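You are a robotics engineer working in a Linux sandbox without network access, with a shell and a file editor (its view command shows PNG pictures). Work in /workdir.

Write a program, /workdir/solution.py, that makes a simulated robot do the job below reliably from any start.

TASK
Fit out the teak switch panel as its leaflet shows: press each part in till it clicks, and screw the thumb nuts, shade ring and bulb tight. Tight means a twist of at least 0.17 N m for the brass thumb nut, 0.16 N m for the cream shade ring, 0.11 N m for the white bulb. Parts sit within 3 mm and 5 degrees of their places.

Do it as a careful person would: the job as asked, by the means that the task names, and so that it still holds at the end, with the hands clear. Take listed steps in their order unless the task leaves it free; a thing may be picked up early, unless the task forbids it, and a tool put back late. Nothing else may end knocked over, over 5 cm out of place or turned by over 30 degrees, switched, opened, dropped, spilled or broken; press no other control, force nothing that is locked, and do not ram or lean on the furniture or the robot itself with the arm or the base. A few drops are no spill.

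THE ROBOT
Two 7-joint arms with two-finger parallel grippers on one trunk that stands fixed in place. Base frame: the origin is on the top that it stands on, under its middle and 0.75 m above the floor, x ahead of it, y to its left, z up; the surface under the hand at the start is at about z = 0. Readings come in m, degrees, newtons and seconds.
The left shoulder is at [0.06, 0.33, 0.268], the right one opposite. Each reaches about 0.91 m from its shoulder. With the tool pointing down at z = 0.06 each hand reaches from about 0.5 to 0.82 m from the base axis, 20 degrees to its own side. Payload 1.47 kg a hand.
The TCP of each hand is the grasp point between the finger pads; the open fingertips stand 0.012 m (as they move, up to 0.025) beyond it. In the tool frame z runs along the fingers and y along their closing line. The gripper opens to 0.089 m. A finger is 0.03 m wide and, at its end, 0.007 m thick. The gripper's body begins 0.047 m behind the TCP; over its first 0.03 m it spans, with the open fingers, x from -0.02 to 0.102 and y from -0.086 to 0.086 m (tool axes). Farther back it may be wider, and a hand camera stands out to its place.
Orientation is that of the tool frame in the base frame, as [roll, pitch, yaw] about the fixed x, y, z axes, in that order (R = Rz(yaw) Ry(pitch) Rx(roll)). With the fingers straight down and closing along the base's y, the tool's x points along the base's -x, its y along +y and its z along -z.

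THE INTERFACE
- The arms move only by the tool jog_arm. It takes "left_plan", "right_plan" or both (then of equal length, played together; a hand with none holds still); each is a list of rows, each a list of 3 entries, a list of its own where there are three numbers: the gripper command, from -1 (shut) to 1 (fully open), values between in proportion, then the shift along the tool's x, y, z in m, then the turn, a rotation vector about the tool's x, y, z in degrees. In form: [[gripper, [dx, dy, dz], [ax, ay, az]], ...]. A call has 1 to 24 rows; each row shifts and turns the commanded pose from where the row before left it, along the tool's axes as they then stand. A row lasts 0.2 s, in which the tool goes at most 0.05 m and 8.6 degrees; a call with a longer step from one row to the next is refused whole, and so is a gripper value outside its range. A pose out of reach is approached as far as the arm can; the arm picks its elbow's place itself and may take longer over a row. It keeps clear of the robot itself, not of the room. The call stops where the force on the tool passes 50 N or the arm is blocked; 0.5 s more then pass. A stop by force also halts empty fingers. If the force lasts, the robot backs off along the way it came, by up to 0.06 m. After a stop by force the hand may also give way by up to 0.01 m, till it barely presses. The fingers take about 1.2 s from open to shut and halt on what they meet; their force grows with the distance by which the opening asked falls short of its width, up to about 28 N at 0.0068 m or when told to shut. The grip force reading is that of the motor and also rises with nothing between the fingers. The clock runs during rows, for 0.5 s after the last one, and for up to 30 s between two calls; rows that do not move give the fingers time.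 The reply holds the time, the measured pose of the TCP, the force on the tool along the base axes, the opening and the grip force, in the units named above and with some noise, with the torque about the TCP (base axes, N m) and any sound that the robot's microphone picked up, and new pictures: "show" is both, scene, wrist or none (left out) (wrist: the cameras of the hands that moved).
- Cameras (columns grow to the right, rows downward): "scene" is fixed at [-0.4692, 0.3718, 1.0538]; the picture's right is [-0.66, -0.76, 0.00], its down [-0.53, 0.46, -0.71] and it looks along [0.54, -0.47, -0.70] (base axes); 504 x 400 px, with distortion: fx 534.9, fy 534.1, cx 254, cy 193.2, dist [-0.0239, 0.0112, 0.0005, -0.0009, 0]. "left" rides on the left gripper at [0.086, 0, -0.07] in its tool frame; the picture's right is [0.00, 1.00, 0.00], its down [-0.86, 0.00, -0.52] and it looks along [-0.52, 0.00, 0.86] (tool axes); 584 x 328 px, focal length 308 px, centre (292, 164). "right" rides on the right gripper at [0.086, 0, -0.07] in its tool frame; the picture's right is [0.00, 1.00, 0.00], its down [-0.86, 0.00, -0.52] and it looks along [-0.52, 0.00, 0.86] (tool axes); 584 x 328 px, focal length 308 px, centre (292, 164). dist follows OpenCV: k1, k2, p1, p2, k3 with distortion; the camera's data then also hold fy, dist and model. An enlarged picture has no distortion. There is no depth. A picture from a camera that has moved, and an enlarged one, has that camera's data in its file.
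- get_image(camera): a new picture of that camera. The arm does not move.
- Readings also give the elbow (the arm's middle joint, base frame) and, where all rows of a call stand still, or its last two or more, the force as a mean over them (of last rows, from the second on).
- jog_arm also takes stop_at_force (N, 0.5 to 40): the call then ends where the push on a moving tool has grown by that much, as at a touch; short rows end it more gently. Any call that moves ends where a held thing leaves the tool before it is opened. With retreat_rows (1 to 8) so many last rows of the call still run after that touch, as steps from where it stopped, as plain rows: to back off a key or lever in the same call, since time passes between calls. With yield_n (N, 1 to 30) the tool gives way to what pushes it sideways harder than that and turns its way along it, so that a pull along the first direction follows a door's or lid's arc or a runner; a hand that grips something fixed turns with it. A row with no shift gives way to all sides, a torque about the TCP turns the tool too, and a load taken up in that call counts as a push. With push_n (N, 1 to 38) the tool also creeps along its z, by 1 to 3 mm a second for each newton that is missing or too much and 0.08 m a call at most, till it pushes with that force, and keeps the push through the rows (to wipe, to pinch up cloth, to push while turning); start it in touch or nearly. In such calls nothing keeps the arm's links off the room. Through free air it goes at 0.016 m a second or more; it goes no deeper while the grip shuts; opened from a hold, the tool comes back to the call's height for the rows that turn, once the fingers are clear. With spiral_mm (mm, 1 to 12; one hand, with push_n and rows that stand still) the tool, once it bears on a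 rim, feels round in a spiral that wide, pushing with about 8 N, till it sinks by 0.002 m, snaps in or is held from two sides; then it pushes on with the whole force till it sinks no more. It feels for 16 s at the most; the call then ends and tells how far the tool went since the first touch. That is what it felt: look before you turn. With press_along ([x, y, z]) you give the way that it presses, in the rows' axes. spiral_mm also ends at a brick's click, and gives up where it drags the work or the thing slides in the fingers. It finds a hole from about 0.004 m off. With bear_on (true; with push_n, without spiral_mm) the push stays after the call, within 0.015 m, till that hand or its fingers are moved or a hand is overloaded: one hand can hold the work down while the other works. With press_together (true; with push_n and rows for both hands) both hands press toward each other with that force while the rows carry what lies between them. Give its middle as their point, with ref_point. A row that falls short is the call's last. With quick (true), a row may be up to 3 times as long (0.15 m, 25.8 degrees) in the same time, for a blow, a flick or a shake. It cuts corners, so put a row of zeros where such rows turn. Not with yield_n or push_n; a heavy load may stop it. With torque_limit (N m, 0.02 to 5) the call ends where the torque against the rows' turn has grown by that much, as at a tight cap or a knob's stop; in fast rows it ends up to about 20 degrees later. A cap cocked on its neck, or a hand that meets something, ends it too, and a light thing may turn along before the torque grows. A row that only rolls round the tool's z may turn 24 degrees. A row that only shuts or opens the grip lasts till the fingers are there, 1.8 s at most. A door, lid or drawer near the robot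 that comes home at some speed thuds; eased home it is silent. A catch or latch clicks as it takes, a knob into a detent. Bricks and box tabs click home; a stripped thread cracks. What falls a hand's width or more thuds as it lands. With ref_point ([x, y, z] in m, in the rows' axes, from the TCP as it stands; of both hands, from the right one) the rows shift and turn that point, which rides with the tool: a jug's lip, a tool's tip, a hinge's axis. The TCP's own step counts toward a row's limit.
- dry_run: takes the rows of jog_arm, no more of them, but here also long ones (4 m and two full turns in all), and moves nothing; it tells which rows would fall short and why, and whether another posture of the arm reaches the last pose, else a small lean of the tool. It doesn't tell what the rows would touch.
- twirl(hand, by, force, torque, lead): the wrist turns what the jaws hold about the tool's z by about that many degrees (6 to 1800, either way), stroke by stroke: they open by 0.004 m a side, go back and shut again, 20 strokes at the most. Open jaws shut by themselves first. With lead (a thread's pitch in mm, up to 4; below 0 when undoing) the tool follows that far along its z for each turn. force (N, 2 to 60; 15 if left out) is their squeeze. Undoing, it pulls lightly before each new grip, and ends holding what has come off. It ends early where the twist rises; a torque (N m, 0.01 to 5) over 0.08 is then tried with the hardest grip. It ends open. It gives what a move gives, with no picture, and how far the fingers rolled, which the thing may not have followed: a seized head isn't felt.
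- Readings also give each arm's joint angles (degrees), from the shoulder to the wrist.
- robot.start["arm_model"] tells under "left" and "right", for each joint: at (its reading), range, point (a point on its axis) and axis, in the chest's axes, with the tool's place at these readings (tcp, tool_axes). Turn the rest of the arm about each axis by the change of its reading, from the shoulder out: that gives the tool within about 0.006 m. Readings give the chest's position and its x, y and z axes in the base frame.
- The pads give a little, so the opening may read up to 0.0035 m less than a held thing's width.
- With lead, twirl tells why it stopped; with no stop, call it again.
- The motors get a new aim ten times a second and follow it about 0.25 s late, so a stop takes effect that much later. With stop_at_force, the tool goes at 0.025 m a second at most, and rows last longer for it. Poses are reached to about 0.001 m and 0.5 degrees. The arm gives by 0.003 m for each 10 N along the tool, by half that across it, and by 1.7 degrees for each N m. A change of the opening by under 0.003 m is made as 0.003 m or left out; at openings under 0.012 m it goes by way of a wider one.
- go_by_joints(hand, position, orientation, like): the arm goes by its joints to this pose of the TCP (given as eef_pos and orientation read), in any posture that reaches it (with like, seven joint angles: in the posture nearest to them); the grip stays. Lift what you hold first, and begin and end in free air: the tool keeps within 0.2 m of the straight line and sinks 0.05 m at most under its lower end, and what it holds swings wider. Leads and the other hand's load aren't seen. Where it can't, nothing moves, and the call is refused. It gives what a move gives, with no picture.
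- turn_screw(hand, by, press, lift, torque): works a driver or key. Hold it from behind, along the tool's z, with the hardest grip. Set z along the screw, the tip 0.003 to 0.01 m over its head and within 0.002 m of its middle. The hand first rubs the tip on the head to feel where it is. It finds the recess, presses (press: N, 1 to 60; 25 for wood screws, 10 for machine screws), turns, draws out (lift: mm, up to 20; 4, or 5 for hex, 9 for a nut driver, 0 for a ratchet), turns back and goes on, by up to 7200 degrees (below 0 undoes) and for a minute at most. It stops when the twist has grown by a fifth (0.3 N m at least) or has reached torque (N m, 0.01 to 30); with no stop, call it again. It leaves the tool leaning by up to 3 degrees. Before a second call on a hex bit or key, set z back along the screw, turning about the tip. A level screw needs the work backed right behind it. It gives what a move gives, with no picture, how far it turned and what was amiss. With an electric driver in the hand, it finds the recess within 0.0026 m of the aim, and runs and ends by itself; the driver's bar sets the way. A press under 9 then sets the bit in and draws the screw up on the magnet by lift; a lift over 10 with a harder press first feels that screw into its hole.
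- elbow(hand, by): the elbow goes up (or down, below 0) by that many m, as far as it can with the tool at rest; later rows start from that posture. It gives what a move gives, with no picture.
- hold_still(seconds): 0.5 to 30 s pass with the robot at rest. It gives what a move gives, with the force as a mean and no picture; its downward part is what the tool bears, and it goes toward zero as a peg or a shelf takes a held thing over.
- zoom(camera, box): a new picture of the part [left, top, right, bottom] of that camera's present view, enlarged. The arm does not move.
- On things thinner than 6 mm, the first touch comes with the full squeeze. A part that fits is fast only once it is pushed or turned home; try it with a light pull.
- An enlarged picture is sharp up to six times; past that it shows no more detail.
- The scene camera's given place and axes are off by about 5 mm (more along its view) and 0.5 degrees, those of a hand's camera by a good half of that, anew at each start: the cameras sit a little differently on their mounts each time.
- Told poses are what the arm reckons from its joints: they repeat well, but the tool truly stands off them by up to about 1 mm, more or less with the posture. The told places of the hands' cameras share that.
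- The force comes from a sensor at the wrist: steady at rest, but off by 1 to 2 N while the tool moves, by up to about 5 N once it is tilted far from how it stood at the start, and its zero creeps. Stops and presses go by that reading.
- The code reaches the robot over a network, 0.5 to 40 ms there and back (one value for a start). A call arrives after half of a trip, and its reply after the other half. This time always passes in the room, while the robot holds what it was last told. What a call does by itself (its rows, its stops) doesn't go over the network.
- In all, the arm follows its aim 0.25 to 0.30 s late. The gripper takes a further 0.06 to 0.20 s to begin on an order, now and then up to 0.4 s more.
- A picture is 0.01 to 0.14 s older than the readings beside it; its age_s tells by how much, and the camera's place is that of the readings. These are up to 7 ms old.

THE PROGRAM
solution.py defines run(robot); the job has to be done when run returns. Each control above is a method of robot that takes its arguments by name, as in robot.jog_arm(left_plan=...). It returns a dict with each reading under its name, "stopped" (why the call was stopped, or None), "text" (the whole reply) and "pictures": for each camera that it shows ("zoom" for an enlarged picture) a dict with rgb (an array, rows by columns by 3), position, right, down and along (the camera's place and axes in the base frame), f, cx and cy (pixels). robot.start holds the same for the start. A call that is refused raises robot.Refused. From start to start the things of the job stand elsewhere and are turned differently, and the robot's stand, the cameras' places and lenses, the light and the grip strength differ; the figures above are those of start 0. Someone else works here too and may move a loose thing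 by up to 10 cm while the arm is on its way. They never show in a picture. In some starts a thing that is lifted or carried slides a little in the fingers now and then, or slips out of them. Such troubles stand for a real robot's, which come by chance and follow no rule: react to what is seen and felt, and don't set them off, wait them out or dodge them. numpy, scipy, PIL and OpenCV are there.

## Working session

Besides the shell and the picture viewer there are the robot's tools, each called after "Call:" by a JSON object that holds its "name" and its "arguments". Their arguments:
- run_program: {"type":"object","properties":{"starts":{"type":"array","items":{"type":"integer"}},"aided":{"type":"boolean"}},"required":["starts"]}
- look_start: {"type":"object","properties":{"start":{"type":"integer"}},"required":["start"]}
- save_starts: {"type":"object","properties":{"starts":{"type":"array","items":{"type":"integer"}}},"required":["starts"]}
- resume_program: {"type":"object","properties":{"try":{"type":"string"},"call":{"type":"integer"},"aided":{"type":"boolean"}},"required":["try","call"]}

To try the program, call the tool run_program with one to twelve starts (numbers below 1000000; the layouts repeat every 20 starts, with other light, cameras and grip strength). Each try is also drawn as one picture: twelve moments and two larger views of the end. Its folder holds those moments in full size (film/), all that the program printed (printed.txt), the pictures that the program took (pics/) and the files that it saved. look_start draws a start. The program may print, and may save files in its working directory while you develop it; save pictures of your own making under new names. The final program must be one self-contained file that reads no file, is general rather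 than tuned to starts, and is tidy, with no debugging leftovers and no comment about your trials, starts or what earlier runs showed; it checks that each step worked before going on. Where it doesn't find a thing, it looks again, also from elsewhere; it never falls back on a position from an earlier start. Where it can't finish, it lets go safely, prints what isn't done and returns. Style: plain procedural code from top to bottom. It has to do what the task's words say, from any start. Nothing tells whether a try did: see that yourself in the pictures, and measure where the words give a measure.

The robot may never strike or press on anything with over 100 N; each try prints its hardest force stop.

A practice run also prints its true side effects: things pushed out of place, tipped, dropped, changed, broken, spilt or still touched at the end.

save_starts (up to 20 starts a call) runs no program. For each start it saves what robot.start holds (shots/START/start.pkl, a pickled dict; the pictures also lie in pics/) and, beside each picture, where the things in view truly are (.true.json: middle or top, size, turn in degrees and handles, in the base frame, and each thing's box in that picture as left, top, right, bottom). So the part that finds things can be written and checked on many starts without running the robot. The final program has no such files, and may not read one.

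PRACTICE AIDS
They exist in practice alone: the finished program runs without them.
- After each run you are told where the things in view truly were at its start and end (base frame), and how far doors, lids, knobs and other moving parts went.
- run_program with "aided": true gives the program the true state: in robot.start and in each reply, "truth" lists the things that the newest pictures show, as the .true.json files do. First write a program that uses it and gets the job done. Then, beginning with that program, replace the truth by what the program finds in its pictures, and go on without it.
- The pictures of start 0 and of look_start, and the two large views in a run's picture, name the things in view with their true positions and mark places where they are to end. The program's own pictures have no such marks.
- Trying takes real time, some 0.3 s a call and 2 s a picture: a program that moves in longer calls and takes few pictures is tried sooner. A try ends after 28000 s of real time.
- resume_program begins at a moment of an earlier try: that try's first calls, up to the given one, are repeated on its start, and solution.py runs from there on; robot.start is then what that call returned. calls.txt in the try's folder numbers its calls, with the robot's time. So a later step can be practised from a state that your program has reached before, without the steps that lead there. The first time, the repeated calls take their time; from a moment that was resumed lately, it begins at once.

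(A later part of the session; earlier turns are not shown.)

Call:
{"name": "run_program", "arguments": {"starts": [162,163,166,167,176,160,161,164,165,168,169,170], "aided": false}}

```text
start 162: the program ran to its end; ended at 1806 s after 1204 calls; force stops 0; side effects: none; picture: runs/045_start162/film.png
truly, at the start (base frame, m): teak board middle [0.275, -0.25, 0.034], turned -90.0 degrees; cream cover strip middle [0.415, -0.13, 0.005], turned -83.0 degrees; white switch module middle [0.289, 0.018, 0.022], turned -6.0 degrees; white switch module middle [0.326, 0.145, 0.022], turned -46.0 degrees; brown switch module middle [0.142, 0.119, 0.022], turned 45.0 degrees; white switch module middle [0.176, 0.052, 0.022], turned 175.0 degrees; brown switch module middle [0.13, -0.202, 0.022], turned -91.0 degrees; black bell push module middle [0.031, 0.149, 0.022], turned 29.0 degrees; brass thumb nut middle [0.237, 0.056, 0.009], turned 38.0 degrees; brass thumb nut middle [0.41, 0.045, 0.009], turned 171.0 degrees; porcelain fuse carrier middle [0.5, 0.107, 0.022], turned 90.0 degrees; porcelain fuse carrier middle [0.148, -0.058, 0.022], turned -5.0 degrees; white socket module middle [0.283, -0.568, 0.015], turned -38.0 degrees; brown socket module middle [0.32, -0.657, 0.015], turned 118.0 degrees; green night light middle [0.416, -0.336, 0.031], turned 65.0 degrees; grey regulator module middle [0.047, -0.432, 0.021], turned -57.0 degrees
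truly, at the end (base frame, m): teak board middle [0.276, -0.25, 0.034], turned -90.0 degrees; cream cover strip middle [0.231, -0.22, 0.051], turned -90.0 degrees; red indicator module middle [0.231, -0.133, 0.037], turned -90.0 degrees; white switch module middle [0.231, -0.162, 0.037], turned -90.0 degrees; white switch module middle [0.231, -0.249, 0.037], turned -90.0 degrees; brown switch module middle [0.231, -0.278, 0.037], turned -90.0 degrees; white switch module middle [0.231, -0.191, 0.037], turned 90.0 degrees; brown switch module middle [0.231, -0.22, 0.038], turned 90.0 degrees; black bell push module middle [0.231, -0.307, 0.037], turned -90.0 degrees; brass thumb nut middle [0.231, -0.107, 0.065], turned 49.0 degrees; brass thumb nut middle [0.23, -0.333, 0.065], turned 149.0 degrees; porcelain fuse carrier middle [0.314, -0.155, 0.038], turned 90.0 degrees; porcelain fuse carrier middle [0.314, -0.115, 0.038], turned 90.0 degrees; white socket module middle [0.314, -0.212, 0.031], turned 90.0 degrees; brown socket module middle [0.314, -0.276, 0.031], turned -90.0 degrees; black charger middle [0.314, -0.212, 0.06], turned -90.0 degrees
white socket: the fingers met something at the white socket
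All parts are fitted.

start 163: the program ran to its end; ended at 1784 s after 1202 calls; force stops 0; side effects: none; picture: runs/045_start163/film.png
truly, at the start (base frame, m): teak board middle [0.277, -0.449, 0.034], turned -92.0 degrees; cream cover strip middle [0.42, -0.401, 0.005], turned -92.0 degrees; red indicator module middle [0.167, -0.163, 0.022], turned 153.0 degrees; white switch module middle [0.439, -0.057, 0.022], turned 154.0 degrees; white switch module middle [0.248, -0.127, 0.022], turned -33.0 degrees; brown switch module middle [0.201, -0.01, 0.022], turned 88.0 degrees; brown switch module middle [0.543, -0.199, 0.022], turned -14.0 degrees; black bell push module middle [0.176, -0.088, 0.022], turned -54.0 degrees; brass thumb nut middle [0.112, -0.476, 0.009], turned 154.0 degrees; brass thumb nut middle [0.272, -0.22, 0.009], turned -10.0 degrees; porcelain fuse carrier middle [0.346, -0.058, 0.022], turned -66.0 degrees; porcelain fuse carrier middle [0.363, -0.226, 0.022], turned -39.0 degrees; white socket module middle [0.27, -0.698, 0.015], turned 80.0 degrees; brown socket module middle [0.351, -0.767, 0.015], turned -173.0 degrees; black charger middle [0.412, -0.566, 0.011], turned 79.0 degrees; green night light middle [0.146, -0.562, 0.031], turned 23.0 degrees
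truly, at the end (base frame, m): teak board middle [0.277, -0.448, 0.034], turned -92.0 degrees; cream cover strip middle [0.233, -0.416, 0.051], turned -92.0 degrees; red indicator module middle [0.236, -0.329, 0.037], turned -92.0 degrees; white switch module middle [0.234, -0.387, 0.037], turned -92.0 degrees; white switch module middle [0.235, -0.358, 0.037], turned -92.0 degrees; brown switch module middle [0.233, -0.416, 0.038], turned -92.0 degrees; white switch module middle [0.232, -0.445, 0.037], turned 88.0 degrees; brown switch module middle [0.231, -0.474, 0.037], turned 88.0 degrees; black bell push module middle [0.23, -0.503, 0.037], turned 88.0 degrees; brass thumb nut middle [0.229, -0.529, 0.065], turned -136.0 degrees; brass thumb nut middle [0.237, -0.303, 0.065], turned 54.0 degrees; porcelain fuse carrier middle [0.318, -0.354, 0.039], turned -92.0 degrees; porcelain fuse carrier middle [0.32, -0.314, 0.038], turned -92.0 degrees; white socket module middle [0.316, -0.411, 0.031], turned 88.0 degrees; brown socket module middle [0.314, -0.475, 0.031], turned 88.0 degrees; black charger middle [0.316, -0.411, 0.06], turned -92.0 degrees
All parts are fitted.

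start 166: the program ran to its end; ended at 1881 s after 1289 calls; force stops 0; side effects: none; picture: runs/045_start166/film.png
truly, at the start (base frame, m): teak board middle [0.257, -0.239, 0.034], turned -87.0 degrees; cream cover strip middle [0.397, -0.239, 0.005], turned -94.0 degrees; red indicator module middle [0.256, 0.079, 0.022], turned 20.0 degrees; white switch module middle [0.314, 0.053, 0.022], turned 16.0 degrees; white switch module middle [0.417, 0.11, 0.022], turned -164.0 degrees; brown switch module middle [0.073, -0.111, 0.022], turned -17.0 degrees; white switch module middle [0.342, 0.128, 0.022], turned 101.0 degrees; brown switch module middle [0.102, 0.207, 0.022], turned 37.0 degrees; black bell push module middle [0.289, 0.219, 0.022], turned 56.0 degrees; brass thumb nut middle [0.406, 0.047, 0.009], turned 21.0 degrees; brass thumb nut middle [0.307, -0.033, 0.009], turned -107.0 degrees; porcelain fuse carrier middle [0.042, 0.097, 0.022], turned -99.0 degrees; porcelain fuse carrier middle [0.18, 0.012, 0.022], turned -114.0 degrees; white socket module middle [0.502, -0.631, 0.015], turned -157.0 degrees; brown socket module middle [0.082, -0.231, 0.015], turned -123.0 degrees; black charger middle [0.312, -0.53, 0.011], turned 157.0 degrees
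truly, at the end (base frame, m): teak board middle [0.27, -0.237, 0.034], turned -87.0 degrees; cream cover strip middle [0.224, -0.21, 0.051], turned -87.0 degrees; red indicator module middle [0.219, -0.123, 0.037], turned -87.0 degrees; white switch module middle [0.221, -0.152, 0.037], turned -86.0 degrees; white switch module middle [0.223, -0.181, 0.037], turned 93.0 degrees; brown switch module middle [0.224, -0.21, 0.037], turned 93.0 degrees; white switch module middle [0.226, -0.239, 0.037], turned 94.0 degrees; brown switch module middle [0.228, -0.267, 0.037], turned 93.0 degrees; black bell push module middle [0.229, -0.296, 0.037], turned 93.0 degrees; brass thumb nut middle [0.23, -0.322, 0.065], turned 30.0 degrees; brass thumb nut middle [0.217, -0.097, 0.065], turned -162.0 degrees; porcelain fuse carrier middle [0.303, -0.14, 0.038], turned 93.0 degrees; porcelain fuse carrier middle [0.301, -0.1, 0.039], turned -87.0 degrees; white socket module middle [0.306, -0.197, 0.031], turned -87.0 degrees; brown socket module middle [0.31, -0.261, 0.031], turned 93.0 degrees; black charger middle [0.306, -0.196, 0.06], turned -87.0 degrees
shade ring: the arm was stopped over a part
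shade ring: the arm was stopped over a part
All parts are fitted.

start 167: the program ran to its end; ended at 1766 s after 1164 calls; force stops 0; side effects: none; picture: runs/045_start167/film.png
truly, at the start (base frame, m): teak board middle [0.281, -0.246, 0.034], turned -91.0 degrees; cream cover strip middle [0.439, -0.241, 0.005], turned -88.0 degrees; red indicator module middle [0.248, 0.205, 0.022], turned 151.0 degrees; white switch module middle [0.341, 0.167, 0.022], turned 38.0 degrees; white switch module middle [0.291, 0.021, 0.022], turned -4.0 degrees; brown switch module middle [0.126, 0.143, 0.022], turned 99.0 degrees; white switch module middle [0.074, -0.062, 0.022], turned 116.0 degrees; brown switch module middle [0.101, 0.037, 0.022], turned -87.0 degrees; black bell push module middle [0.289, 0.098, 0.022], turned 162.0 degrees; brass thumb nut middle [0.19, 0.004, 0.009], turned -45.0 degrees; brass thumb nut middle [0.371, 0.017, 0.009], turned 66.0 degrees; porcelain fuse carrier middle [0.522, 0.056, 0.022], turned -21.0 degrees; porcelain fuse carrier middle [0.547, 0.14, 0.022], turned 137.0 degrees; white socket module middle [0.345, -0.526, 0.015], turned 63.0 degrees; brown socket module middle [0.359, -0.667, 0.015], turned 119.0 degrees; black charger middle [0.423, -0.415, 0.011], turned 119.0 degrees
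truly, at the end (base frame, m): teak board middle [0.281, -0.247, 0.034], turned -91.0 degrees; cream cover strip middle [0.236, -0.216, 0.051], turned -91.0 degrees; red indicator module middle [0.238, -0.129, 0.037], turned 89.0 degrees; white switch module middle [0.236, -0.245, 0.037], turned -91.0 degrees; white switch module middle [0.238, -0.158, 0.037], turned -91.0 degrees; brown switch module middle [0.236, -0.274, 0.038], turned 89.0 degrees; white switch module middle [0.237, -0.187, 0.038], turned 89.0 degrees; brown switch module middle [0.236, -0.216, 0.037], turned -91.0 degrees; black bell push module middle [0.235, -0.303, 0.037], turned 88.0 degrees; brass thumb nut middle [0.234, -0.329, 0.065], turned -45.0 degrees; brass thumb nut middle [0.238, -0.103, 0.065], turned 74.0 degrees; porcelain fuse carrier middle [0.321, -0.112, 0.038], turned 89.0 degrees; porcelain fuse carrier middle [0.321, -0.152, 0.039], turned -91.0 degrees; white socket module middle [0.319, -0.209, 0.031], turned 89.0 degrees; brown socket module middle [0.318, -0.273, 0.031], turned -91.0 degrees; black charger middle [0.319, -0.209, 0.06], turned -91.0 degrees
brown module: the fingers didn't get the brown module
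All parts are fitted.

start 176: the program ran to its end; ended at 1892 s after 1294 calls; force stops 0; side effects: none; picture: runs/045_start176/film.png
truly, at the start (base frame, m): teak board middle [0.277, -0.258, 0.034], turned -89.0 degrees; cream cover strip middle [0.425, -0.197, 0.005], turned -93.0 degrees; red indicator module middle [0.052, -0.242, 0.022], turned 46.0 degrees; white switch module middle [0.436, 0.117, 0.022], turned -77.0 degrees; white switch module middle [0.059, 0.151, 0.022], turned -39.0 degrees; brown switch module middle [0.365, 0.089, 0.022], turned 85.0 degrees; white switch module middle [0.295, -0.02, 0.022], turned -15.0 degrees; brown switch module middle [0.124, 0.225, 0.022], turned 129.0 degrees; black bell push module middle [0.423, 0.024, 0.022], turned 68.0 degrees; brass thumb nut middle [0.61, 0.018, 0.009], turned -67.0 degrees; brass thumb nut middle [0.271, 0.203, 0.009], turned -57.0 degrees; porcelain fuse carrier middle [0.16, 0.013, 0.022], turned 82.0 degrees; porcelain fuse carrier middle [0.238, 0.072, 0.022], turned -144.0 degrees; white socket module middle [0.13, -0.223, 0.015], turned -13.0 degrees; brown socket module middle [0.479, -0.517, 0.015], turned 42.0 degrees; black regulator knob middle [0.147, -0.658, 0.01], turned 161.0 degrees
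truly, at the end (base frame, m): teak board middle [0.277, -0.257, 0.034], turned -89.0 degrees; cream cover strip middle [0.231, -0.229, 0.051], turned -89.0 degrees; red indicator module middle [0.229, -0.141, 0.037], turned -88.0 degrees; white switch module middle [0.231, -0.199, 0.037], turned -89.0 degrees; white switch module middle [0.233, -0.257, 0.037], turned 91.0 degrees; brown switch module middle [0.232, -0.228, 0.037], turned 92.0 degrees; white switch module middle [0.23, -0.17, 0.037], turned 92.0 degrees; brown switch module middle [0.233, -0.286, 0.037], turned -88.0 degrees; black bell push module middle [0.234, -0.315, 0.037], turned 91.0 degrees; brass thumb nut middle [0.229, -0.115, 0.065], turned -179.0 degrees; brass thumb nut middle [0.234, -0.341, 0.065], turned -73.0 degrees; porcelain fuse carrier middle [0.312, -0.122, 0.038], turned 91.0 degrees; porcelain fuse carrier middle [0.313, -0.161, 0.039], turned -89.0 degrees; white socket module middle [0.314, -0.218, 0.031], turned -89.0 degrees; brown socket module middle [0.316, -0.282, 0.031], turned -89.0 degrees; black charger middle [0.314, -0.218, 0.06], turned -89.0 degrees
All parts are fitted.

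start 160: the program ran to its end; ended at 1802 s after 1198 calls; force stops 0; side effects: none; picture: runs/045_start160/film.png
truly, at the start (base frame, m): teak board middle [0.275, -0.35, 0.034], turned -90.0 degrees; cream cover strip middle [0.428, -0.274, 0.005], turned -98.0 degrees; red indicator module middle [0.264, 0.019, 0.022], turned 26.0 degrees; white switch module middle [0.382, -0.08, 0.022], turned 74.0 degrees; white switch module middle [0.119, -0.204, 0.022], turned 97.0 degrees; brown switch module middle [0.34, -0.154, 0.022], turned -92.0 degrees; white switch module middle [0.153, -0.106, 0.022], turned 3.0 degrees; brown switch module middle [0.271, -0.145, 0.022], turned -11.0 degrees; black bell push module middle [0.356, 0.083, 0.022], turned 132.0 degrees; brass thumb nut middle [0.178, 0.121, 0.009], turned -68.0 degrees; brass thumb nut middle [0.172, -0.035, 0.009], turned 59.0 degrees; porcelain fuse carrier middle [0.541, -0.037, 0.022], turned -150.0 degrees; porcelain fuse carrier middle [0.44, 0.096, 0.022], turned -32.0 degrees; white socket module middle [0.049, -0.712, 0.015], turned 125.0 degrees; brown socket module middle [0.227, -0.652, 0.015], turned 60.0 degrees; black charger middle [0.316, -0.573, 0.011], turned 119.0 degrees
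truly, at the end (base frame, m): teak board middle [0.275, -0.349, 0.034], turned -90.0 degrees; cream cover strip middle [0.23, -0.319, 0.051], turned -90.0 degrees; red indicator module middle [0.231, -0.231, 0.037], turned -90.0 degrees; white switch module middle [0.231, -0.26, 0.037], turned 90.0 degrees; white switch module middle [0.231, -0.347, 0.037], turned 90.0 degrees; brown switch module middle [0.23, -0.376, 0.037], turned 90.0 degrees; white switch module middle [0.231, -0.289, 0.037], turned 90.0 degrees; brown switch module middle [0.231, -0.318, 0.037], turned 90.0 degrees; black bell push module middle [0.23, -0.405, 0.037], turned -91.0 degrees; brass thumb nut middle [0.23, -0.431, 0.065], turned -118.0 degrees; brass thumb nut middle [0.23, -0.205, 0.065], turned 90.0 degrees; porcelain fuse carrier middle [0.314, -0.214, 0.038], turned 90.0 degrees; porcelain fuse carrier middle [0.314, -0.254, 0.038], turned -90.0 degrees; white socket module middle [0.313, -0.311, 0.031], turned -90.0 degrees; brown socket module middle [0.313, -0.375, 0.031], turned 90.0 degrees; black charger middle [0.313, -0.311, 0.06], turned -90.0 degrees
white module: the fingers didn't get the white module
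All parts are fitted.

start 161: the program ran to its end; ended at 1858 s after 1255 calls; force stops 1, the hardest at 50 N; side effects: none; picture: runs/045_start161/film.png
truly, at the start (base frame, m): teak board middle [0.263, -0.018, 0.034], turned -92.0 degrees; cream cover strip middle [0.411, -0.073, 0.005], turned -81.0 degrees; red indicator module middle [0.177, 0.194, 0.022], turned -161.0 degrees; white switch module middle [0.452, 0.373, 0.022], turned -123.0 degrees; white switch module middle [0.094, -0.012, 0.022], turned 26.0 degrees; brown switch module middle [0.314, 0.236, 0.022], turned 90.0 degrees; white switch module middle [0.293, 0.288, 0.022], turned -94.0 degrees; brown switch module middle [0.427, 0.265, 0.022], turned 94.0 degrees; black bell push module middle [0.179, 0.265, 0.022], turned 110.0 degrees; brass thumb nut middle [0.387, 0.33, 0.009], turned -172.0 degrees; brass thumb nut middle [0.448, 0.19, 0.009], turned 56.0 degrees; porcelain fuse carrier middle [0.267, 0.389, 0.022], turned 140.0 degrees; porcelain fuse carrier middle [0.185, 0.444, 0.022], turned -68.0 degrees; white socket module middle [0.256, -0.399, 0.015], turned 162.0 degrees; brown socket module middle [0.126, -0.103, 0.015], turned 20.0 degrees; black charger middle [0.514, -0.314, 0.011], turned 165.0 degrees
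truly, at the end (base frame, m): teak board middle [0.262, -0.017, 0.034], turned -92.0 degrees; cream cover strip middle [0.218, 0.014, 0.051], turned -92.0 degrees; red indicator module middle [0.221, 0.102, 0.037], turned -93.0 degrees; white switch module middle [0.219, 0.044, 0.038], turned 88.0 degrees; white switch module middle [0.217, -0.014, 0.038], turned -92.0 degrees; brown switch module middle [0.216, -0.043, 0.037], turned 89.0 degrees; white switch module middle [0.22, 0.073, 0.038], turned -92.0 degrees; brown switch module middle [0.218, 0.015, 0.038], turned 88.0 degrees; black bell push module middle [0.215, -0.072, 0.037], turned -92.0 degrees; brass thumb nut middle [0.221, 0.128, 0.065], turned 165.0 degrees; brass thumb nut middle [0.214, -0.098, 0.065], turned 59.0 degrees; porcelain fuse carrier middle [0.304, 0.117, 0.038], turned 88.0 degrees; porcelain fuse carrier middle [0.303, 0.077, 0.038], turned 89.0 degrees; white socket module middle [0.301, 0.02, 0.031], turned -92.0 degrees; brown socket module middle [0.299, -0.044, 0.031], turned -92.0 degrees; black charger middle [0.301, 0.02, 0.06], turned -92.0 degrees
All parts are fitted.

start 164: the program ran to its end; ended at 2386 s after 1720 calls; force stops 0; side effects: none; picture: runs/045_start164/film.png
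truly, at the start (base frame, m): teak board middle [0.269, -0.022, 0.034], turned -92.0 degrees; cream cover strip middle [0.44, -0.02, 0.005], turned -92.0 degrees; red indicator module middle [0.082, 0.245, 0.022], turned 32.0 degrees; white switch module middle [0.09, 0.051, 0.022], turned 47.0 degrees; white switch module middle [0.534, 0.204, 0.022], turned 76.0 degrees; brown switch module middle [0.262, 0.212, 0.022], turned 105.0 degrees; white switch module middle [0.188, 0.185, 0.022], turned -67.0 degrees; brown switch module middle [0.176, 0.33, 0.022], turned 171.0 degrees; black bell push module middle [0.338, 0.303, 0.022], turned -75.0 degrees; brass thumb nut middle [0.395, 0.16, 0.009], turned -43.0 degrees; brass thumb nut middle [0.418, 0.235, 0.009], turned -38.0 degrees; porcelain fuse carrier middle [0.167, 0.413, 0.022], turned -121.0 degrees; porcelain fuse carrier middle [0.244, 0.281, 0.022], turned 30.0 degrees; white socket module middle [0.29, -0.451, 0.015], turned -140.0 degrees; black charger middle [0.071, -0.223, 0.011], turned -156.0 degrees; green night light middle [0.46, -0.214, 0.013], turned -28.0 degrees
truly, at the end (base frame, m): teak board middle [0.267, -0.021, 0.034], turned -93.0 degrees; cream cover strip middle [0.223, 0.011, 0.051], turned 87.0 degrees; red indicator module middle [0.228, 0.098, 0.037], turned -93.0 degrees; white switch module middle [0.222, -0.018, 0.037], turned 87.0 degrees; white switch module middle [0.226, 0.069, 0.037], turned 87.0 degrees; brown switch module middle [0.224, 0.011, 0.038], turned 87.0 degrees; white switch module middle [0.225, 0.04, 0.037], turned -93.0 degrees; brown switch module middle [0.221, -0.047, 0.038], turned 87.0 degrees; black bell push module middle [0.219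, -0.075, 0.037], turned -93.0 degrees; brass thumb nut middle [0.229, 0.124, 0.065], turned -97.0 degrees; brass thumb nut middle [0.218, -0.101, 0.065], turned -92.0 degrees; porcelain fuse carrier middle [0.31, 0.072, 0.038], turned 87.0 degrees; porcelain fuse carrier middle [0.311, 0.112, 0.038], turned 87.0 degrees; white socket module middle [0.306, 0.015, 0.031], turned -93.0 degrees; brown socket module middle [0.303, -0.048, 0.031], turned 87.0 degrees; black charger middle [0.306, 0.016, 0.06], turned -93.0 degrees
white socket: the arm was stopped on its way
shade ring: the shade ring didn't come up
regulator: the arm was stopped on its way
regulator: the fingers didn't get the regulator
regulator: the fingers didn't get the regulator
regulator: the fingers didn't get the regulator
regulator: the fingers didn't get the regulator
regulator: the fingers didn't get the regulator
regulator: the fingers didn't get the regulator
All parts are fitted.

start 165: the program ran to its end; ended at 1728 s after 1136 calls; force stops 0; side effects: none; picture: runs/045_start165/film.png
truly, at the start (base frame, m): teak board middle [0.275, -0.35, 0.034], turned -90.0 degrees; cream cover strip middle [0.42, -0.318, 0.005], turned -90.0 degrees; red indicator module middle [0.142, -0.228, 0.022], turned 105.0 degrees; white switch module middle [0.179, 0.104, 0.022], turned 50.0 degrees; white switch module middle [0.073, -0.179, 0.022], turned 101.0 degrees; brown switch module middle [0.124, -0.025, 0.022], turned -113.0 degrees; white switch module middle [0.27, 0.028, 0.022], turned 115.0 degrees; brown switch module middle [0.344, -0.147, 0.022], turned 100.0 degrees; black bell push module middle [0.461, 0.021, 0.022], turned 176.0 degrees; brass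 thumb nut middle [0.039, -0.131, 0.009], turned -167.0 degrees; brass thumb nut middle [0.483, -0.059, 0.009], turned 152.0 degrees; porcelain fuse carrier middle [0.361, -0.015, 0.022], turned 72.0 degrees; porcelain fuse carrier middle [0.261, -0.066, 0.022], turned 52.0 degrees; white socket module middle [0.104, -0.566, 0.015], turned 22.0 degrees; brown socket module middle [0.141, -0.46, 0.015], turned 150.0 degrees; black charger middle [0.28, -0.682, 0.011], turned 70.0 degrees
truly, at the end (base frame, m): teak board middle [0.275, -0.349, 0.034], turned -90.0 degrees; cream cover strip middle [0.23, -0.319, 0.051], turned -90.0 degrees; red indicator module middle [0.231, -0.232, 0.037], turned 90.0 degrees; white switch module middle [0.23, -0.348, 0.037], turned -90.0 degrees; white switch module middle [0.23, -0.29, 0.037], turned -90.0 degrees; brown switch module middle [0.23, -0.377, 0.038], turned 90.0 degrees; white switch module middle [0.231, -0.261, 0.037], turned 89.0 degrees; brown switch module middle [0.23, -0.319, 0.037], turned 89.0 degrees; black bell push module middle [0.23, -0.406, 0.037], turned -91.0 degrees; brass thumb nut middle [0.231, -0.206, 0.065], turned 22.0 degrees; brass thumb nut middle [0.229, -0.432, 0.065], turned 2.0 degrees; porcelain fuse carrier middle [0.314, -0.214, 0.038], turned 90.0 degrees; porcelain fuse carrier middle [0.314, -0.254, 0.038], turned -90.0 degrees; white socket module middle [0.313, -0.311, 0.031], turned -90.0 degrees; brown socket module middle [0.312, -0.375, 0.031], turned 90.0 degrees; black charger middle [0.313, -0.311, 0.06], turned -90.0 degrees
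All parts are fitted.

start 168: the program ran to its end; ended at 3182 s after 2162 calls; force stops 0; side effects: none; picture: runs/045_start168/film.png
truly, at the start (base frame, m): teak board middle [0.285, -0.097, 0.034], turned -91.0 degrees; cream cover strip middle [0.425, -0.07, 0.005], turned -90.0 degrees; red indicator module middle [0.414, 0.21, 0.022], turned -128.0 degrees; white switch module middle [0.237, 0.265, 0.022], turned 158.0 degrees; white switch module middle [0.246, 0.421, 0.022], turned -2.0 degrees; brown switch module middle [0.004, 0.089, 0.022], turned 1.0 degrees; white switch module middle [0.409, 0.315, 0.022], turned -177.0 degrees; brown switch module middle [0.345, 0.354, 0.022], turned 159.0 degrees; black bell push module middle [0.183, 0.343, 0.022], turned -7.0 degrees; brass thumb nut middle [0.511, 0.182, 0.009], turned -16.0 degrees; brass thumb nut middle [0.301, 0.206, 0.009], turned -15.0 degrees; porcelain fuse carrier middle [0.362, 0.115, 0.022], turned -117.0 degrees; porcelain fuse carrier middle [0.207, 0.118, 0.022], turned -151.0 degrees; white socket module middle [0.299, -0.474, 0.015], turned 137.0 degrees; black charger middle [0.192, -0.445, 0.011], turned -60.0 degrees; green night light middle [0.413, -0.161, 0.041], turned 122.0 degrees
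truly, at the end (base frame, m): teak board middle [0.272, -0.104, 0.034], turned -94.0 degrees; cream cover strip middle [0.229, -0.071, 0.051], turned -94.0 degrees; red indicator module middle [0.236, 0.016, 0.037], turned -94.0 degrees; white switch module middle [0.234, -0.013, 0.038], turned 86.0 degrees; white switch module middle [0.227, -0.1, 0.038], turned -94.0 degrees; brown switch module middle [0.225, -0.129, 0.037], turned 86.0 degrees; white switch module middle [0.232, -0.042, 0.038], turned 86.0 degrees; brown switch module middle [0.229, -0.071, 0.037], turned 86.0 degrees; black bell push module middle [0.223, -0.158, 0.037], turned -94.0 degrees; brass thumb nut middle [0.237, 0.042, 0.065], turned -47.0 degrees; brass thumb nut middle [0.221, -0.184, 0.065], turned -3.0 degrees; porcelain fuse carrier middle [0.32, 0.028, 0.038], turned -94.0 degrees; porcelain fuse carrier middle [0.317, -0.012, 0.038], turned 86.0 degrees; white socket module middle [0.312, -0.069, 0.031], turned -94.0 degrees; brown socket module middle [0.308, -0.133, 0.031], turned 86.0 degrees; black charger middle [0.192, -0.445, 0.011], turned -60.0 degrees
brown module: the part has slid too far for its seat
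knob: the arm was stopped on its way
knob: no knob is to be seen
knob: no knob is to be seen
knob: no knob is to be seen
knob: no knob is to be seen
knob: no knob is to be seen
knob: no knob is to be seen
knob: no knob is to be seen
knob: no knob is to be seen
knob: no knob is to be seen
knob: no knob is to be seen
knob: no knob is to be seen
knob: no knob is to be seen
knob: no knob is to be seen
Not done: knob, charger, night light

start 169: the program ran to its end; ended at 1228 s after 1310 calls; force stops 0; side effects: none; picture: runs/045_start169/film.png
truly, at the start (base frame, m): teak board middle [0.291, -0.545, 0.034], turned -87.0 degrees; cream cover strip middle [0.432, -0.483, 0.005], turned -89.0 degrees; red indicator module middle [0.012, -0.249, 0.022], turned 170.0 degrees; white switch module middle [0.515, -0.242, 0.022], turned -3.0 degrees; brown switch module middle [0.17, -0.366, 0.022], turned -180.0 degrees; white switch module middle [0.451, -0.18, 0.022], turned 158.0 degrees; brown switch module middle [0.249, -0.3, 0.022], turned 18.0 degrees; black bell push module middle [0.362, -0.154, 0.022], turned 10.0 degrees; brass thumb nut middle [0.343, -0.24, 0.009], turned 8.0 degrees; brass thumb nut middle [0.227, -0.21, 0.009], turned -179.0 degrees; porcelain fuse carrier middle [0.025, -0.143, 0.022], turned -88.0 degrees; porcelain fuse carrier middle [0.317, -0.31, 0.022], turned -139.0 degrees; white socket module middle [0.115, -0.566, 0.015], turned 99.0 degrees; brown socket module middle [0.101, -0.807, 0.015], turned -89.0 degrees; black charger middle [0.323, -0.788, 0.011], turned -13.0 degrees; green night light middle [0.122, -0.675, 0.031], turned 27.0 degrees
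truly, at the end (base frame, m): teak board middle [0.291, -0.545, 0.034], turned -86.0 degrees; cream cover strip middle [0.244, -0.517, 0.051], turned 94.0 degrees; red indicator module middle [0.238, -0.431, 0.038], turned 94.0 degrees; white switch module middle [0.246, -0.547, 0.038], turned -86.0 degrees; white switch module middle [0.24, -0.46, 0.037], turned 94.0 degrees; brown switch module middle [0.248, -0.576, 0.038], turned 94.0 degrees; white switch module middle [0.242, -0.489, 0.037], turned 94.0 degrees; brown switch module middle [0.244, -0.518, 0.038], turned -86.0 degrees; black bell push module middle [0.25, -0.605, 0.037], turned -86.0 degrees; brass thumb nut middle [0.343, -0.24, 0.009], turned 8.0 degrees; brass thumb nut middle [0.227, -0.21, 0.009], turned -179.0 degrees; porcelain fuse carrier middle [0.025, -0.143, 0.022], turned -88.0 degrees; porcelain fuse carrier middle [0.317, -0.31, 0.022], turned -139.0 degrees; white socket module middle [0.115, -0.566, 0.015], turned 99.0 degrees; brown socket module middle [0.101, -0.807, 0.015], turned -89.0 degrees; black charger middle [0.323, -0.788, 0.011], turned -13.0 degrees
cover strip: the cover strip didn't come up
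cover strip: the part isn't seen between the fingers
cover strip: the cover strip isn't to be seen
cover strip: the cover strip isn't to be seen
cover strip: the cover strip isn't to be seen
cover strip: the cover strip isn't to be seen
cover strip: the cover strip isn't to be seen
cover strip: the cover strip isn't to be seen
cover strip: the cover strip isn't to be seen
cover strip: no fingertip gets to the cover strip
cover strip: the cover strip isn't to be seen
cover strip: the cover strip isn't to be seen
cover strip: the cover strip isn't to be seen
cover strip: the cover strip isn't to be seen
Not done: cover strip, thumb nut, thumb nut, fuse carrier, fuse carrier, white socket, brown socket, shade ring, regulator, bulb, knob, charger, night light

start 170: the program ran to its end; ended at 1996 s after 1305 calls; force stops 0; side effects: none; picture: runs/045_start170/film.png
truly, at the start (base frame, m): teak board middle [0.292, -0.258, 0.034], turned -88.0 degrees; cream cover strip middle [0.425, -0.22, 0.005], turned -90.0 degrees; red indicator module middle [0.363, -0.032, 0.022], turned 115.0 degrees; white switch module middle [0.057, -0.201, 0.022], turned -26.0 degrees; white switch module middle [0.115, -0.011, 0.022], turned -34.0 degrees; white switch module middle [0.192, 0.189, 0.022], turned -50.0 degrees; black bell push module middle [0.381, 0.025, 0.022], turned 63.0 degrees; brass thumb nut middle [0.33, 0.087, 0.009], turned 126.0 degrees; brass thumb nut middle [0.463, 0.2, 0.009], turned -151.0 degrees; porcelain fuse carrier middle [0.066, 0.162, 0.022], turned 102.0 degrees; porcelain fuse carrier middle [0.293, -0.036, 0.022], turned -75.0 degrees; white socket module middle [0.152, -0.426, 0.015], turned -95.0 degrees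; brown socket module middle [0.191, -0.664, 0.015], turned -24.0 degrees; black charger middle [0.433, -0.349, 0.02], turned -32.0 degrees; green night light middle [0.308, -0.473, 0.031], turned -175.0 degrees; grey regulator module middle [0.205, -0.577, 0.021], turned 6.0 degrees
truly, at the end (base frame, m): teak board middle [0.292, -0.257, 0.034], turned -88.0 degrees; cream cover strip middle [0.246, -0.229, 0.051], turned -88.0 degrees; red indicator module middle [0.244, -0.141, 0.037], turned 92.0 degrees; white switch module middle [0.247, -0.257, 0.038], turned -88.0 degrees; white switch module middle [0.245, -0.17, 0.038], turned -88.0 degrees; brown switch module middle [0.248, -0.286, 0.037], turned -88.0 degrees; white switch module middle [0.246, -0.199, 0.037], turned -88.0 degrees; brown switch module middle [0.247, -0.228, 0.037], turned -88.0 degrees; black bell push module middle [0.249, -0.315, 0.037], turned 92.0 degrees; brass thumb nut middle [0.243, -0.115, 0.065], turned 105.0 degrees; brass thumb nut middle [0.25, -0.341, 0.065], turned -171.0 degrees; porcelain fuse carrier middle [0.328, -0.161, 0.038], turned 92.0 degrees; porcelain fuse carrier middle [0.327, -0.121, 0.038], turned -88.0 degrees; white socket module middle [0.329, -0.218, 0.031], turned 92.0 degrees; brown socket module middle [0.331, -0.282, 0.031], turned 92.0 degrees; black charger middle [0.329, -0.218, 0.06], turned -88.0 degrees
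white module: the arm was stopped on its way
All parts are fitted.
```

```bash
cd /workdir; grep -c "leant on" runs/045*/log.txt | tr '\n' ' '; grep -c "RISE guarded" runs/045*/log.txt | tr '\n' ' '; echo; grep -n -B12 -A5 "passed its limit" runs/045_start161/log.txt | sed -E "s/ T [-0-9. ]+ g / g /" | cut -c1-330
```

```text
runs/045_start160/log.txt:0 runs/045_start161/log.txt:0 runs/045_start162/log.txt:0 runs/045_start163/log.txt:0 runs/045_start164/log.txt:0 runs/045_start165/log.txt:0 runs/045_start166/log.txt:0 runs/045_start167/log.txt:0 runs/045_start168/log.txt:0 runs/045_start169/log.txt:0 runs/045_start170/log.txt:0 runs/045_start176/log.txt:0 runs/045_start160/log.txt:1 runs/045_start161/log.txt:0 runs/045_start162/log.txt:0 runs/045_start163/log.txt:0 runs/045_start164/log.txt:0 runs/045_start165/log.txt:0 runs/045_start166/log.txt:0 runs/045_start167/log.txt:0 runs/045_start168/log.txt:0 runs/045_start169/log.txt:0 runs/045_start170/log.txt:0 runs/045_start176/log.txt:0 
307-  t212 jog r 222.0 73.9 85.6 | -179.8 -12.3 87.9 F 0.0 0.0 -0.3 g 0.046 27.1 q 49 2 18 145 10 22 -30   
308-  t213 jog r 222.0 73.9 85.8 | -179.8 -12.3 87.9 F 0.0 -0.1 -0.3 g 0.046 26.7 q 49 2 18 145 10 22 -30   
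309-SHOT 22
310-HELD white module [ 0.33  0.01 -0.46] [-0.   0.7 -0. ] 0.59 1
311-BOARD [0.02 0.17] 0.03 0.71 [0.71, 0.44, 0.31, 0.31, 0.42, 0.33, 0.33]
312-LINE [-0.418 -0.057 -0.496] 0.89
313-  t216 jog r 221.6 74.0 72.0 | 179.9 -11.3 88.0 F -0.1 0.6 -1.9 g 0.046 26.9 q 49 5 18 145 7 20 -27 {'stop_at_force': 7.0} STOP 
314-  t217 jog r 221.8 74.1 66.6 | 179.9 -11.2 88.2 F -0.7 -0.8 9.8 g 0.046 27.1 q 49 6 18 145 7 19 -27 {'push_n': 12, 'yield_n': 1}  
315-LOW [0.218 0.257 5.796]
316-  t219 jog r 221.7 74.1 65.7 | 179.7 -11.6 88.3 F -0.9 -1.1 18.1 g 0.046 27.4 q 49 6 18 146 7 18 -27 {'push_n': 19, 'yield_n': 1}  
317-  t221 jog r 221.6 73.7 64.9 | 179.6 -12.4 88.2 F -0.6 0.7 23.1 g 0.046 27.4 q 49 6 19 146 8 17 -28 {'push_n': 26, 'yield_n': 1}  
318-  t222 jog r 221.4 73.7 63.3 | 179.1 -12.6 88.1 F -1.4 -0.7 25.8 g 0.046 27.5 q 49 6 18 147 7 16 -27 {'push_n': 26, 'yield_n': 1}  
319:  t223 jog r 220.9 73.1 60.3 | 179.2 -12.5 88.1 F -1.1 -1.4 0.6 g 0.046 27.5 q 49 6 18 147 7 16 -27 {'push_n': 33, 'yield_n': 1} STOP ['heard: snap', 'stopped in row 3 (right hand): the force on the tool passed its limit at 50 N (the readings are from after the stop); the commanded pose is now the measured one']
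320-PRESSED [-0.682 -0.743 -0.504] 1
321-  t225 jog r 221.4 73.6 60.6 | 179.2 -12.5 88.1 F 0.0 0.1 -0.1 g 0.0543 0.1 q 49 6 18 146 7 16 -27   
322-  t226 jog r 221.3 73.1 120.8 | 179.3 -12.6 88.1 F 0.1 0.2 -0.3 g 0.0543 0.1 q 48 -4 19 145 11 27 -30   
323-===== ('white module', (-59, -45, 15)) 226 52
324-  t227 jog r 221.5 73.9 149.6 | 179.3 -12.6 88.1 F -0.1 -0.2 0.0 g 0.0543 0.1 q 48 -8 19 143 12 33 -30   
```

```bash
cd /workdir; awk '/===== \(.cover strip/{f=1} f' runs/045_start169/log.txt | sed -E "s/ T [-0-9. ]+ g / g /; s/ q( -?[0-9]+){7}//" | cut -c1-200 | head -64
```

```text
===== ('cover strip', (-30, -45, 46)) 431 57
  t432 jog r 248.9 -602.3 149.8 | -179.5 -14.8 -86.6 F 0.8 0.8 0.1 g 0.0541 0.0   
  t434 go_ r 424.5 -449.6 199.2 | 179.7 -30.9 -79.8 F 0.4 0.9 0.2 g 0.0541 0.1   
  t435 jog r 424.5 -449.7 199.3 | 179.8 -30.8 -79.8 F 0.1 0.8 0.2 g 0.0541 0.1   
  t436 jog r 424.6 -449.7 199.2 | 180.0 -31.0 -80.0 F 0.4 0.7 0.1 g 0.0888 0.0   
  t437 jog r 424.5 -449.7 199.2 | 180.0 -31.0 -80.0 F 0.5 0.6 0.1 g 0.0888 0.1   
SHOT 42
  t439 jog r 424.5 -449.7 199.2 | 180.0 -31.0 -80.0 F 0.3 0.7 0.1 g 0.0648 0.1   
REHEARSED right 3.4 True
  t440 go_ r 432.1 -482.5 149.5 | -180.0 0.3 -89.1 F 0.5 0.6 0.4 g 0.0648 0.1   
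  t442 jog r 431.8 -482.8 100.0 | 180.0 0.1 -89.1 F 0.5 0.6 0.5 g 0.0648 0.1   
PLAN cover strip right seat True c3.4 w54 o65 s0/0 a0 [ 0.432 -0.483  0.005] [ 0.244 -0.517  0.046]
  t442 jog r 431.8 -482.9 100.1 | -179.9 0.1 -89.1 F 0.3 1.0 0.7 g 0.0648 0.1   
SHOT 43
HOVER cover strip sure 0.93 share 0.93 [0.231 0.057 0.   ] 0.0
  t443 jog r 432.8 -482.7 57.3 | 180.0 0.1 -89.1 F 1.0 0.7 0.3 g 0.0648 0.0   
  t445 jog r 432.5 -482.6 24.6 | 180.0 0.1 -89.1 F 0.3 0.6 0.4 g 0.0648 0.0 {'stop_at_force': 5}  
  t447 jog r 432.5 -482.6 24.7 | -180.0 0.1 -89.4 F 0.0 1.0 2.2 g 0.0541 27.6   
  t448 jog r 432.5 -482.7 74.4 | -180.0 0.1 -89.4 F 0.3 0.6 -0.2 g 0.0408 1.5  STOP ['stopped in row 3 (right hand): the held thing left the tool; the commanded pose is now the measured one']
SETBACK cover strip the cover strip didn't come up
  t450 jog r 432.5 -482.7 74.5 | -180.0 0.1 -89.4 F 0.4 1.0 0.1 g 0.0 21.1   
  t451 jog r 432.0 -482.8 114.9 | -179.9 0.1 -89.4 F 0.3 1.0 -0.1 g 0.0 21.5   
  t452 jog r 433.1 -482.5 149.5 | -179.9 0.1 -89.4 F 0.6 0.7 0.1 g 0.0 21.3   
  t453 go_ r 424.3 -449.2 199.3 | -179.8 -30.8 -80.3 F 0.3 0.7 0.2 g 0.0 21.3   
  t454 jog r 424.6 -449.2 199.3 | -179.9 -30.8 -80.3 F 0.4 1.0 0.0 g 0.0 21.5   
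  t456 jog r 424.8 -449.1 199.2 | 179.8 -31.1 -80.0 F 0.6 0.6 0.0 g 0.0888 0.0   
  t457 jog r 424.7 -449.1 199.2 | 179.8 -31.1 -80.0 F 0.7 0.6 0.1 g 0.0888 0.1   
SHOT 44
SPOT [ 0.445 -0.586  0.015] ('knob', 0.31)
SPOT [ 0.416 -0.378  0.015] ('knob', 0.27)
SPOT [ 0.417 -0.588  0.015] ('knob', 0.25)
SPOT [ 0.444 -0.377  0.015] ('knob', 0.28)
SPOT [ 0.414 -0.553  0.015] ('shade ring', 0.26)
SPOT [ 0.447 -0.554  0.015] ('shade ring', 0.29)
SPOT [ 0.413 -0.411  0.015] ('knob', 0.29)
SPOT [ 0.447 -0.411  0.015] ('shade ring', 0.28)
SPOT [ 0.447 -0.436  0.015] None
SPOT [ 0.413 -0.436  0.015] ('shade ring', 0.29)
SPOT [ 0.326 -0.504  0.015] None
SPOT [ 0.431 -0.44   0.015] None
  t460 jog r 424.7 -449.1 199.2 | 179.8 -31.1 -80.0 F 0.6 0.8 0.1 g 0.0648 0.1   
REHEARSED right 3.2 True
  t465 go_ r 430.8 -482.5 149.6 | -179.9 0.1 90.4 F 0.7 0.8 -0.1 g 0.0648 0.0   
  t467 jog r 430.5 -481.7 100.3 | -179.9 0.1 90.4 F 0.5 0.5 0.2 g 0.0648 0.0   
PLAN cover strip right seat True c3.2 w54 o65 s0/0 a0 [ 0.43  -0.482  0.005] [ 0.244 -0.517  0.046]
  t467 jog r 430.5 -481.8 100.5 | -179.9 0.1 90.4 F 0.5 0.3 -0.2 g 0.0648 0.1   
SHOT 45
HOVER cover strip sure 0.94 share 0.94 [ 0.141 -0.479  0.   ] 0.1
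  t468 jog r 431.1 -482.6 57.0 | -179.8 0.1 90.4 F 0.5 0.8 0.1 g 0.0648 0.1   
  t470 jog r 430.6 -482.9 24.3 | -179.9 0.1 90.4 F 0.9 0.8 0.3 g 0.0648 0.1 {'stop_at_force': 5}  
  t471 jog r 430.6 -483.0 24.4 | 180.0 -0.2 90.3 F -0.3 0.8 1.6 g 0.0541 27.5   
  t472 jog r 430.9 -482.9 73.9 | -180.0 -0.2 90.4 F 0.6 0.6 -1.1 g 0.0541 27.3   
  t474 jog r 430.3 -483.0 150.0 | -180.0 -0.3 90.4 F 0.7 0.7 -1.2 g 0.0541 27.1   
  t478 go_ r 243.8 -516.9 150.1 | -180.0 0.1 -86.4 F 0.4 0.2 -0.8 g 0.0541 26.9   
  t478 jog r 243.4 -517.0 124.2 | -179.9 0.0 -86.4 F 0.6 0.6 -0.5 g 0.0541 27.5   
  t479 jog r 243.8 -517.5 124.5 | -179.9 0.0 -86.4 F 0.5 0.7 0.3 g 0.0416 0.9  STOP ['stopped in row 1 (right hand): the held thing left the tool; the commanded pose is now the measured one']
SHOT 46
SETBACK cover strip the part isn't seen between the fingers
  t481 jog r 243.8 -517.5 124.5 | -179.9 0.0 -86.4 F 0.7 0.7 0.3 g 0.0 22.3   
  t482 jog r 243.4 -517.5 164.2 | -179.9 0.0 -86.4 F 0.9 0.8 0.3 g 0.0 22.5   
  t484 go_ r 247.8 -483.5 199.0 | 180.0 -30.9 -100.0 F 0.5 0.5 0.1 g 0.0 22.4   
  t485 jog r 248.1 -483.4 199.1 | -179.9 -30.9 -100.0 F 0.5 0.8 0.1 g 0.0 22.5   
  t487 jog r 248.1 -483.4 199.0 | -179.9 -30.9 -100.0 F 0.7 0.7 0.2 g 0.0888 0.0   
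  t488 jog r 248.1 -483.4 199.0 | -179.9 -30.9 -100.0 F 0.5 0.7 0.1 g 0.0888 0.0   
```

```bash
cd /workdir; awk '/===== \(.knob/{f=1} f' runs/045_start168/log.txt | sed -E "s/ T [-0-9. ]+ g / g /; s/ q( -?[0-9]+){7}//" | grep -v "g 0.088" | cut -c1-230 | head -70; cat runs/045_start168/printed.txt | tail -3 | cut -c1-300; ls runs/045_start168
```

```text
===== ('knob', (134, -45, 45.5)) 2039 220
  t2044 go_ r 491.4 -493.7 150.3 | 179.9 -31.0 39.8 F -1.1 1.0 -0.8 g 0.0544 0.0   
JOINTS OFF [-12.  -1.  13.   0.  -1.  -1.   1.]
  t2045 jog r 491.9 -493.1 125.8 | 180.0 -31.0 39.8 F -1.0 0.9 -0.7 g 0.0544 0.1   
SHOT 116
SPOT [ 0.52  -0.47   0.015] ('knob', 0.7)
LOOK knob [ 0.521 -0.47   0.01 ] [('knob', 0.7, 1.0, [-1.0, 0.0, 0.0], [])]
  t2050 jog r 491.8 -493.1 125.7 | 180.0 -31.0 39.8 F -1.0 0.9 -0.7 g 0.0437 0.0   
REHEARSED right 2.7 True
  t2051 jog r 491.9 -493.1 149.3 | 180.0 -31.0 39.8 F -0.9 0.8 -0.8 g 0.0437 0.0   
  t2055 go_ r 520.2 -453.3 150.4 | -180.0 -11.7 -90.1 F -0.3 1.0 0.0 g 0.0437 0.0   
  t2056 jog r 520.4 -453.4 106.0 | -180.0 -11.9 -90.1 F -0.3 0.9 0.1 g 0.0437 0.0   
PLAN knob right seat True c2.7 w28 o44 s12/12 a0 [ 0.52 -0.47  0.01] [ 0.218 -0.234  0.046]
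  t2057 jog r 520.3 -453.3 106.0 | -180.0 -11.9 -90.1 F -0.3 0.9 0.0 g 0.0437 0.1   
SHOT 117
HOVER knob sure 0.69 share 0.74 [0.462 0.444 0.   ] 0.0
  t2058 jog r 520.6 -462.0 63.0 | 179.9 -11.9 -90.1 F -0.3 1.1 -0.3 g 0.0437 0.0   
  t2060 jog r 520.9 -468.3 31.4 | 179.9 -12.0 -90.3 F 0.0 1.1 -0.5 g 0.0437 0.0 {'stop_at_force': 5}  
  t2061 jog r 520.9 -468.4 32.4 | 179.9 -12.0 -90.2 F -0.2 0.9 -0.3 g 0.0278 28.1   
  t2062 jog r 520.9 -468.7 82.1 | 179.9 -12.0 -90.2 F -0.3 0.9 -0.3 g 0.0278 28.0   
  t2064 jog r 521.0 -468.5 150.5 | 179.9 -12.0 -90.2 F -0.1 0.9 -0.1 g 0.0278 28.0   
  t2066 go_ r 501.5 -443.1 162.5 | 179.8 -12.1 -69.6 F 0.6 1.1 0.6 g 0.0 15.5  STOP ['heard: thud', 'stopped (right hand): the held thing left the tool; the commanded pose is now the measured one']
JOINTS OFF [-44.  54.  14. -37.  -9. -31. 217.]
SETBACK knob the arm was stopped on its way
  t2067 jog r 501.0 -443.1 162.7 | 179.8 -12.2 -69.7 F -0.2 0.8 -0.1 g 0.0 15.3   
  t2069 go_ r 473.2 -417.5 150.2 | 179.8 -31.3 -39.7 F -0.6 0.8 0.1 g 0.0 14.3   
  t2070 jog r 473.3 -418.1 125.5 | 179.8 -31.2 -39.8 F -0.6 0.7 0.1 g 0.0 14.7   
SHOT 118
LOOK knob [ 0.501 -0.443  0.01 ] []
SHOT 119
SPOT [ 0.485 -0.569  0.015] None
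SPOT [ 0.512 -0.57   0.015] None
SPOT [ 0.46  -0.569  0.015] None
SPOT [ 0.539 -0.57   0.015] None
SPOT [ 0.44  -0.569  0.015] None
SHOT 120
SHOT 121
SHOT 122
SHOT 123
SHOT 124
SHOT 125
SHOT 126
SPOT [ 0.192 -0.447  0.015] ('charger', 0.8)
SPOT [0.29  0.431 0.015] None
SPOT [0.408 0.516 0.015] None
SPOT [0.438 0.34  0.015] ('night light', 0.67)
SPOT [0.36  0.431 0.015] None
SPOT [0.211 0.491 0.015] None
SPOT [0.211 0.441 0.015] None
SPOT [0.211 0.547 0.015] None
SPOT [0.424 0.518 0.015] None
SPOT [0.39  0.516 0.015] None
SPOT [-0.003  0.514  0.015] None
SPOT [-0.007  0.417  0.015] None
SPOT [-0.003  0.544  0.015] None
SPOT [-0.    -0.113  0.015] None
SPOT [ 0.453 -0.566  0.015] None
SPOT [ 0.051 -0.564  0.015] None
SPOT [ 0.477 -0.566  0.015] None
SPOT [ 0.001 -0.094  0.015] None
SPOT [ 0.5   -0.566  0.015] None
SPOT [ 0.528 -0.566  0.015] None
SPOT [ 0.387 -0.567  0.015] None
SPOT [-0.007 -0.565  0.015] None
SPOT [ 0.578 -0.566  0.015] None
SPOT [ 0.557 -0.566  0.015] None
SPOT [-0.008  0.436  0.015] None
SPOT [ 0.427 -0.567  0.015] None
SPOT [ 0.308 -0.567  0.015] None
SPOT [ 0.232 -0.567  0.015] None
knob: no knob is to be seen
knob: no knob is to be seen
Not done: knob, charger, night light
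calls.txt
film
film.png
log.txt
pics
printed.txt
shots.pkl
solution.py
```

View /workdir/runs/045_start168/film.png

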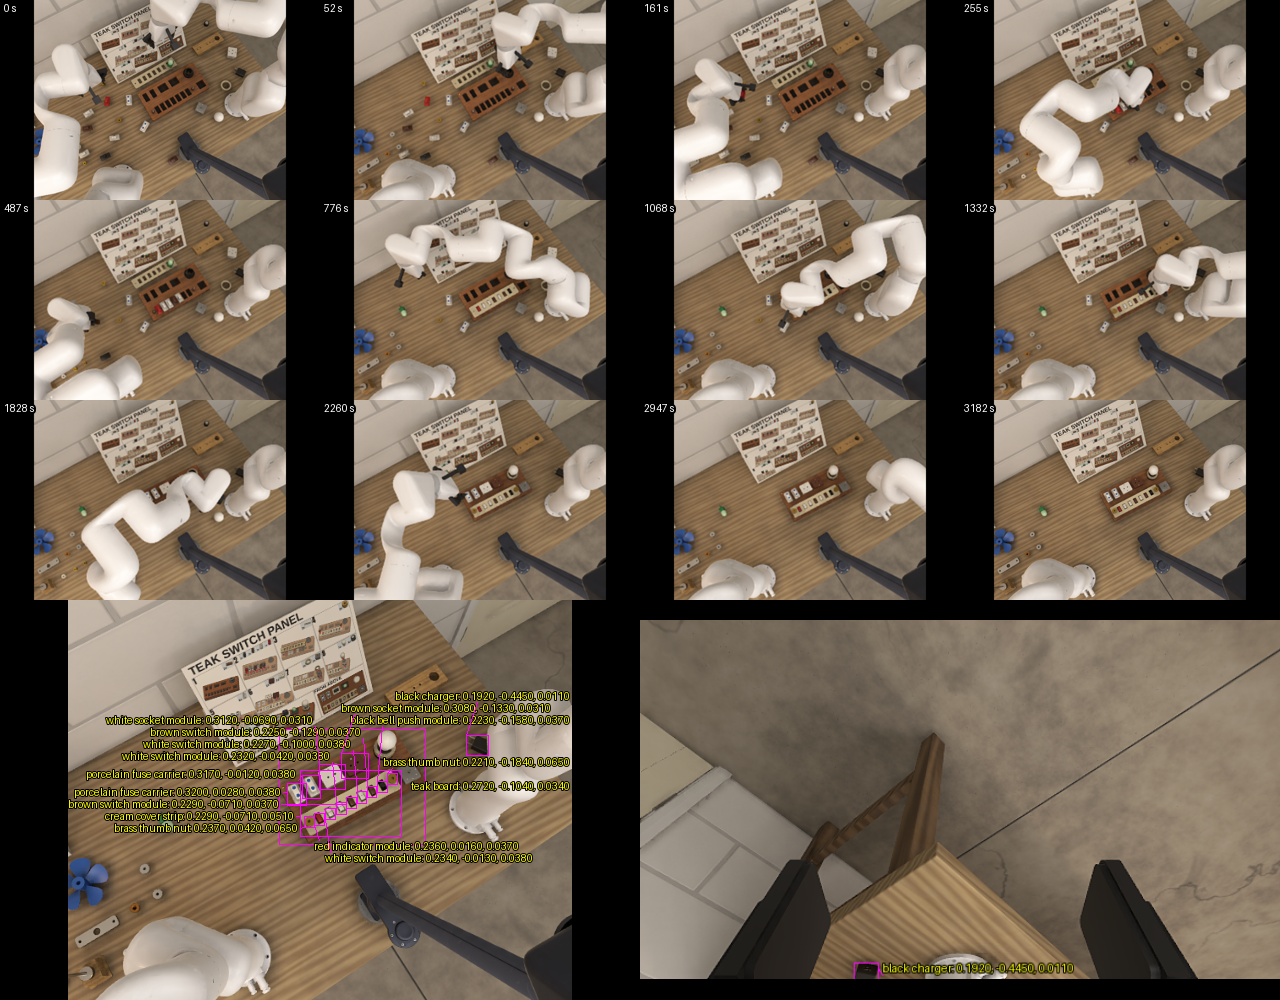

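```bash
cd /workdir/dev; OMP_NUM_THREADS=1 python3 rec.py r 045_start168 116 118 119 123 124 125
```

```text
(no output)
```

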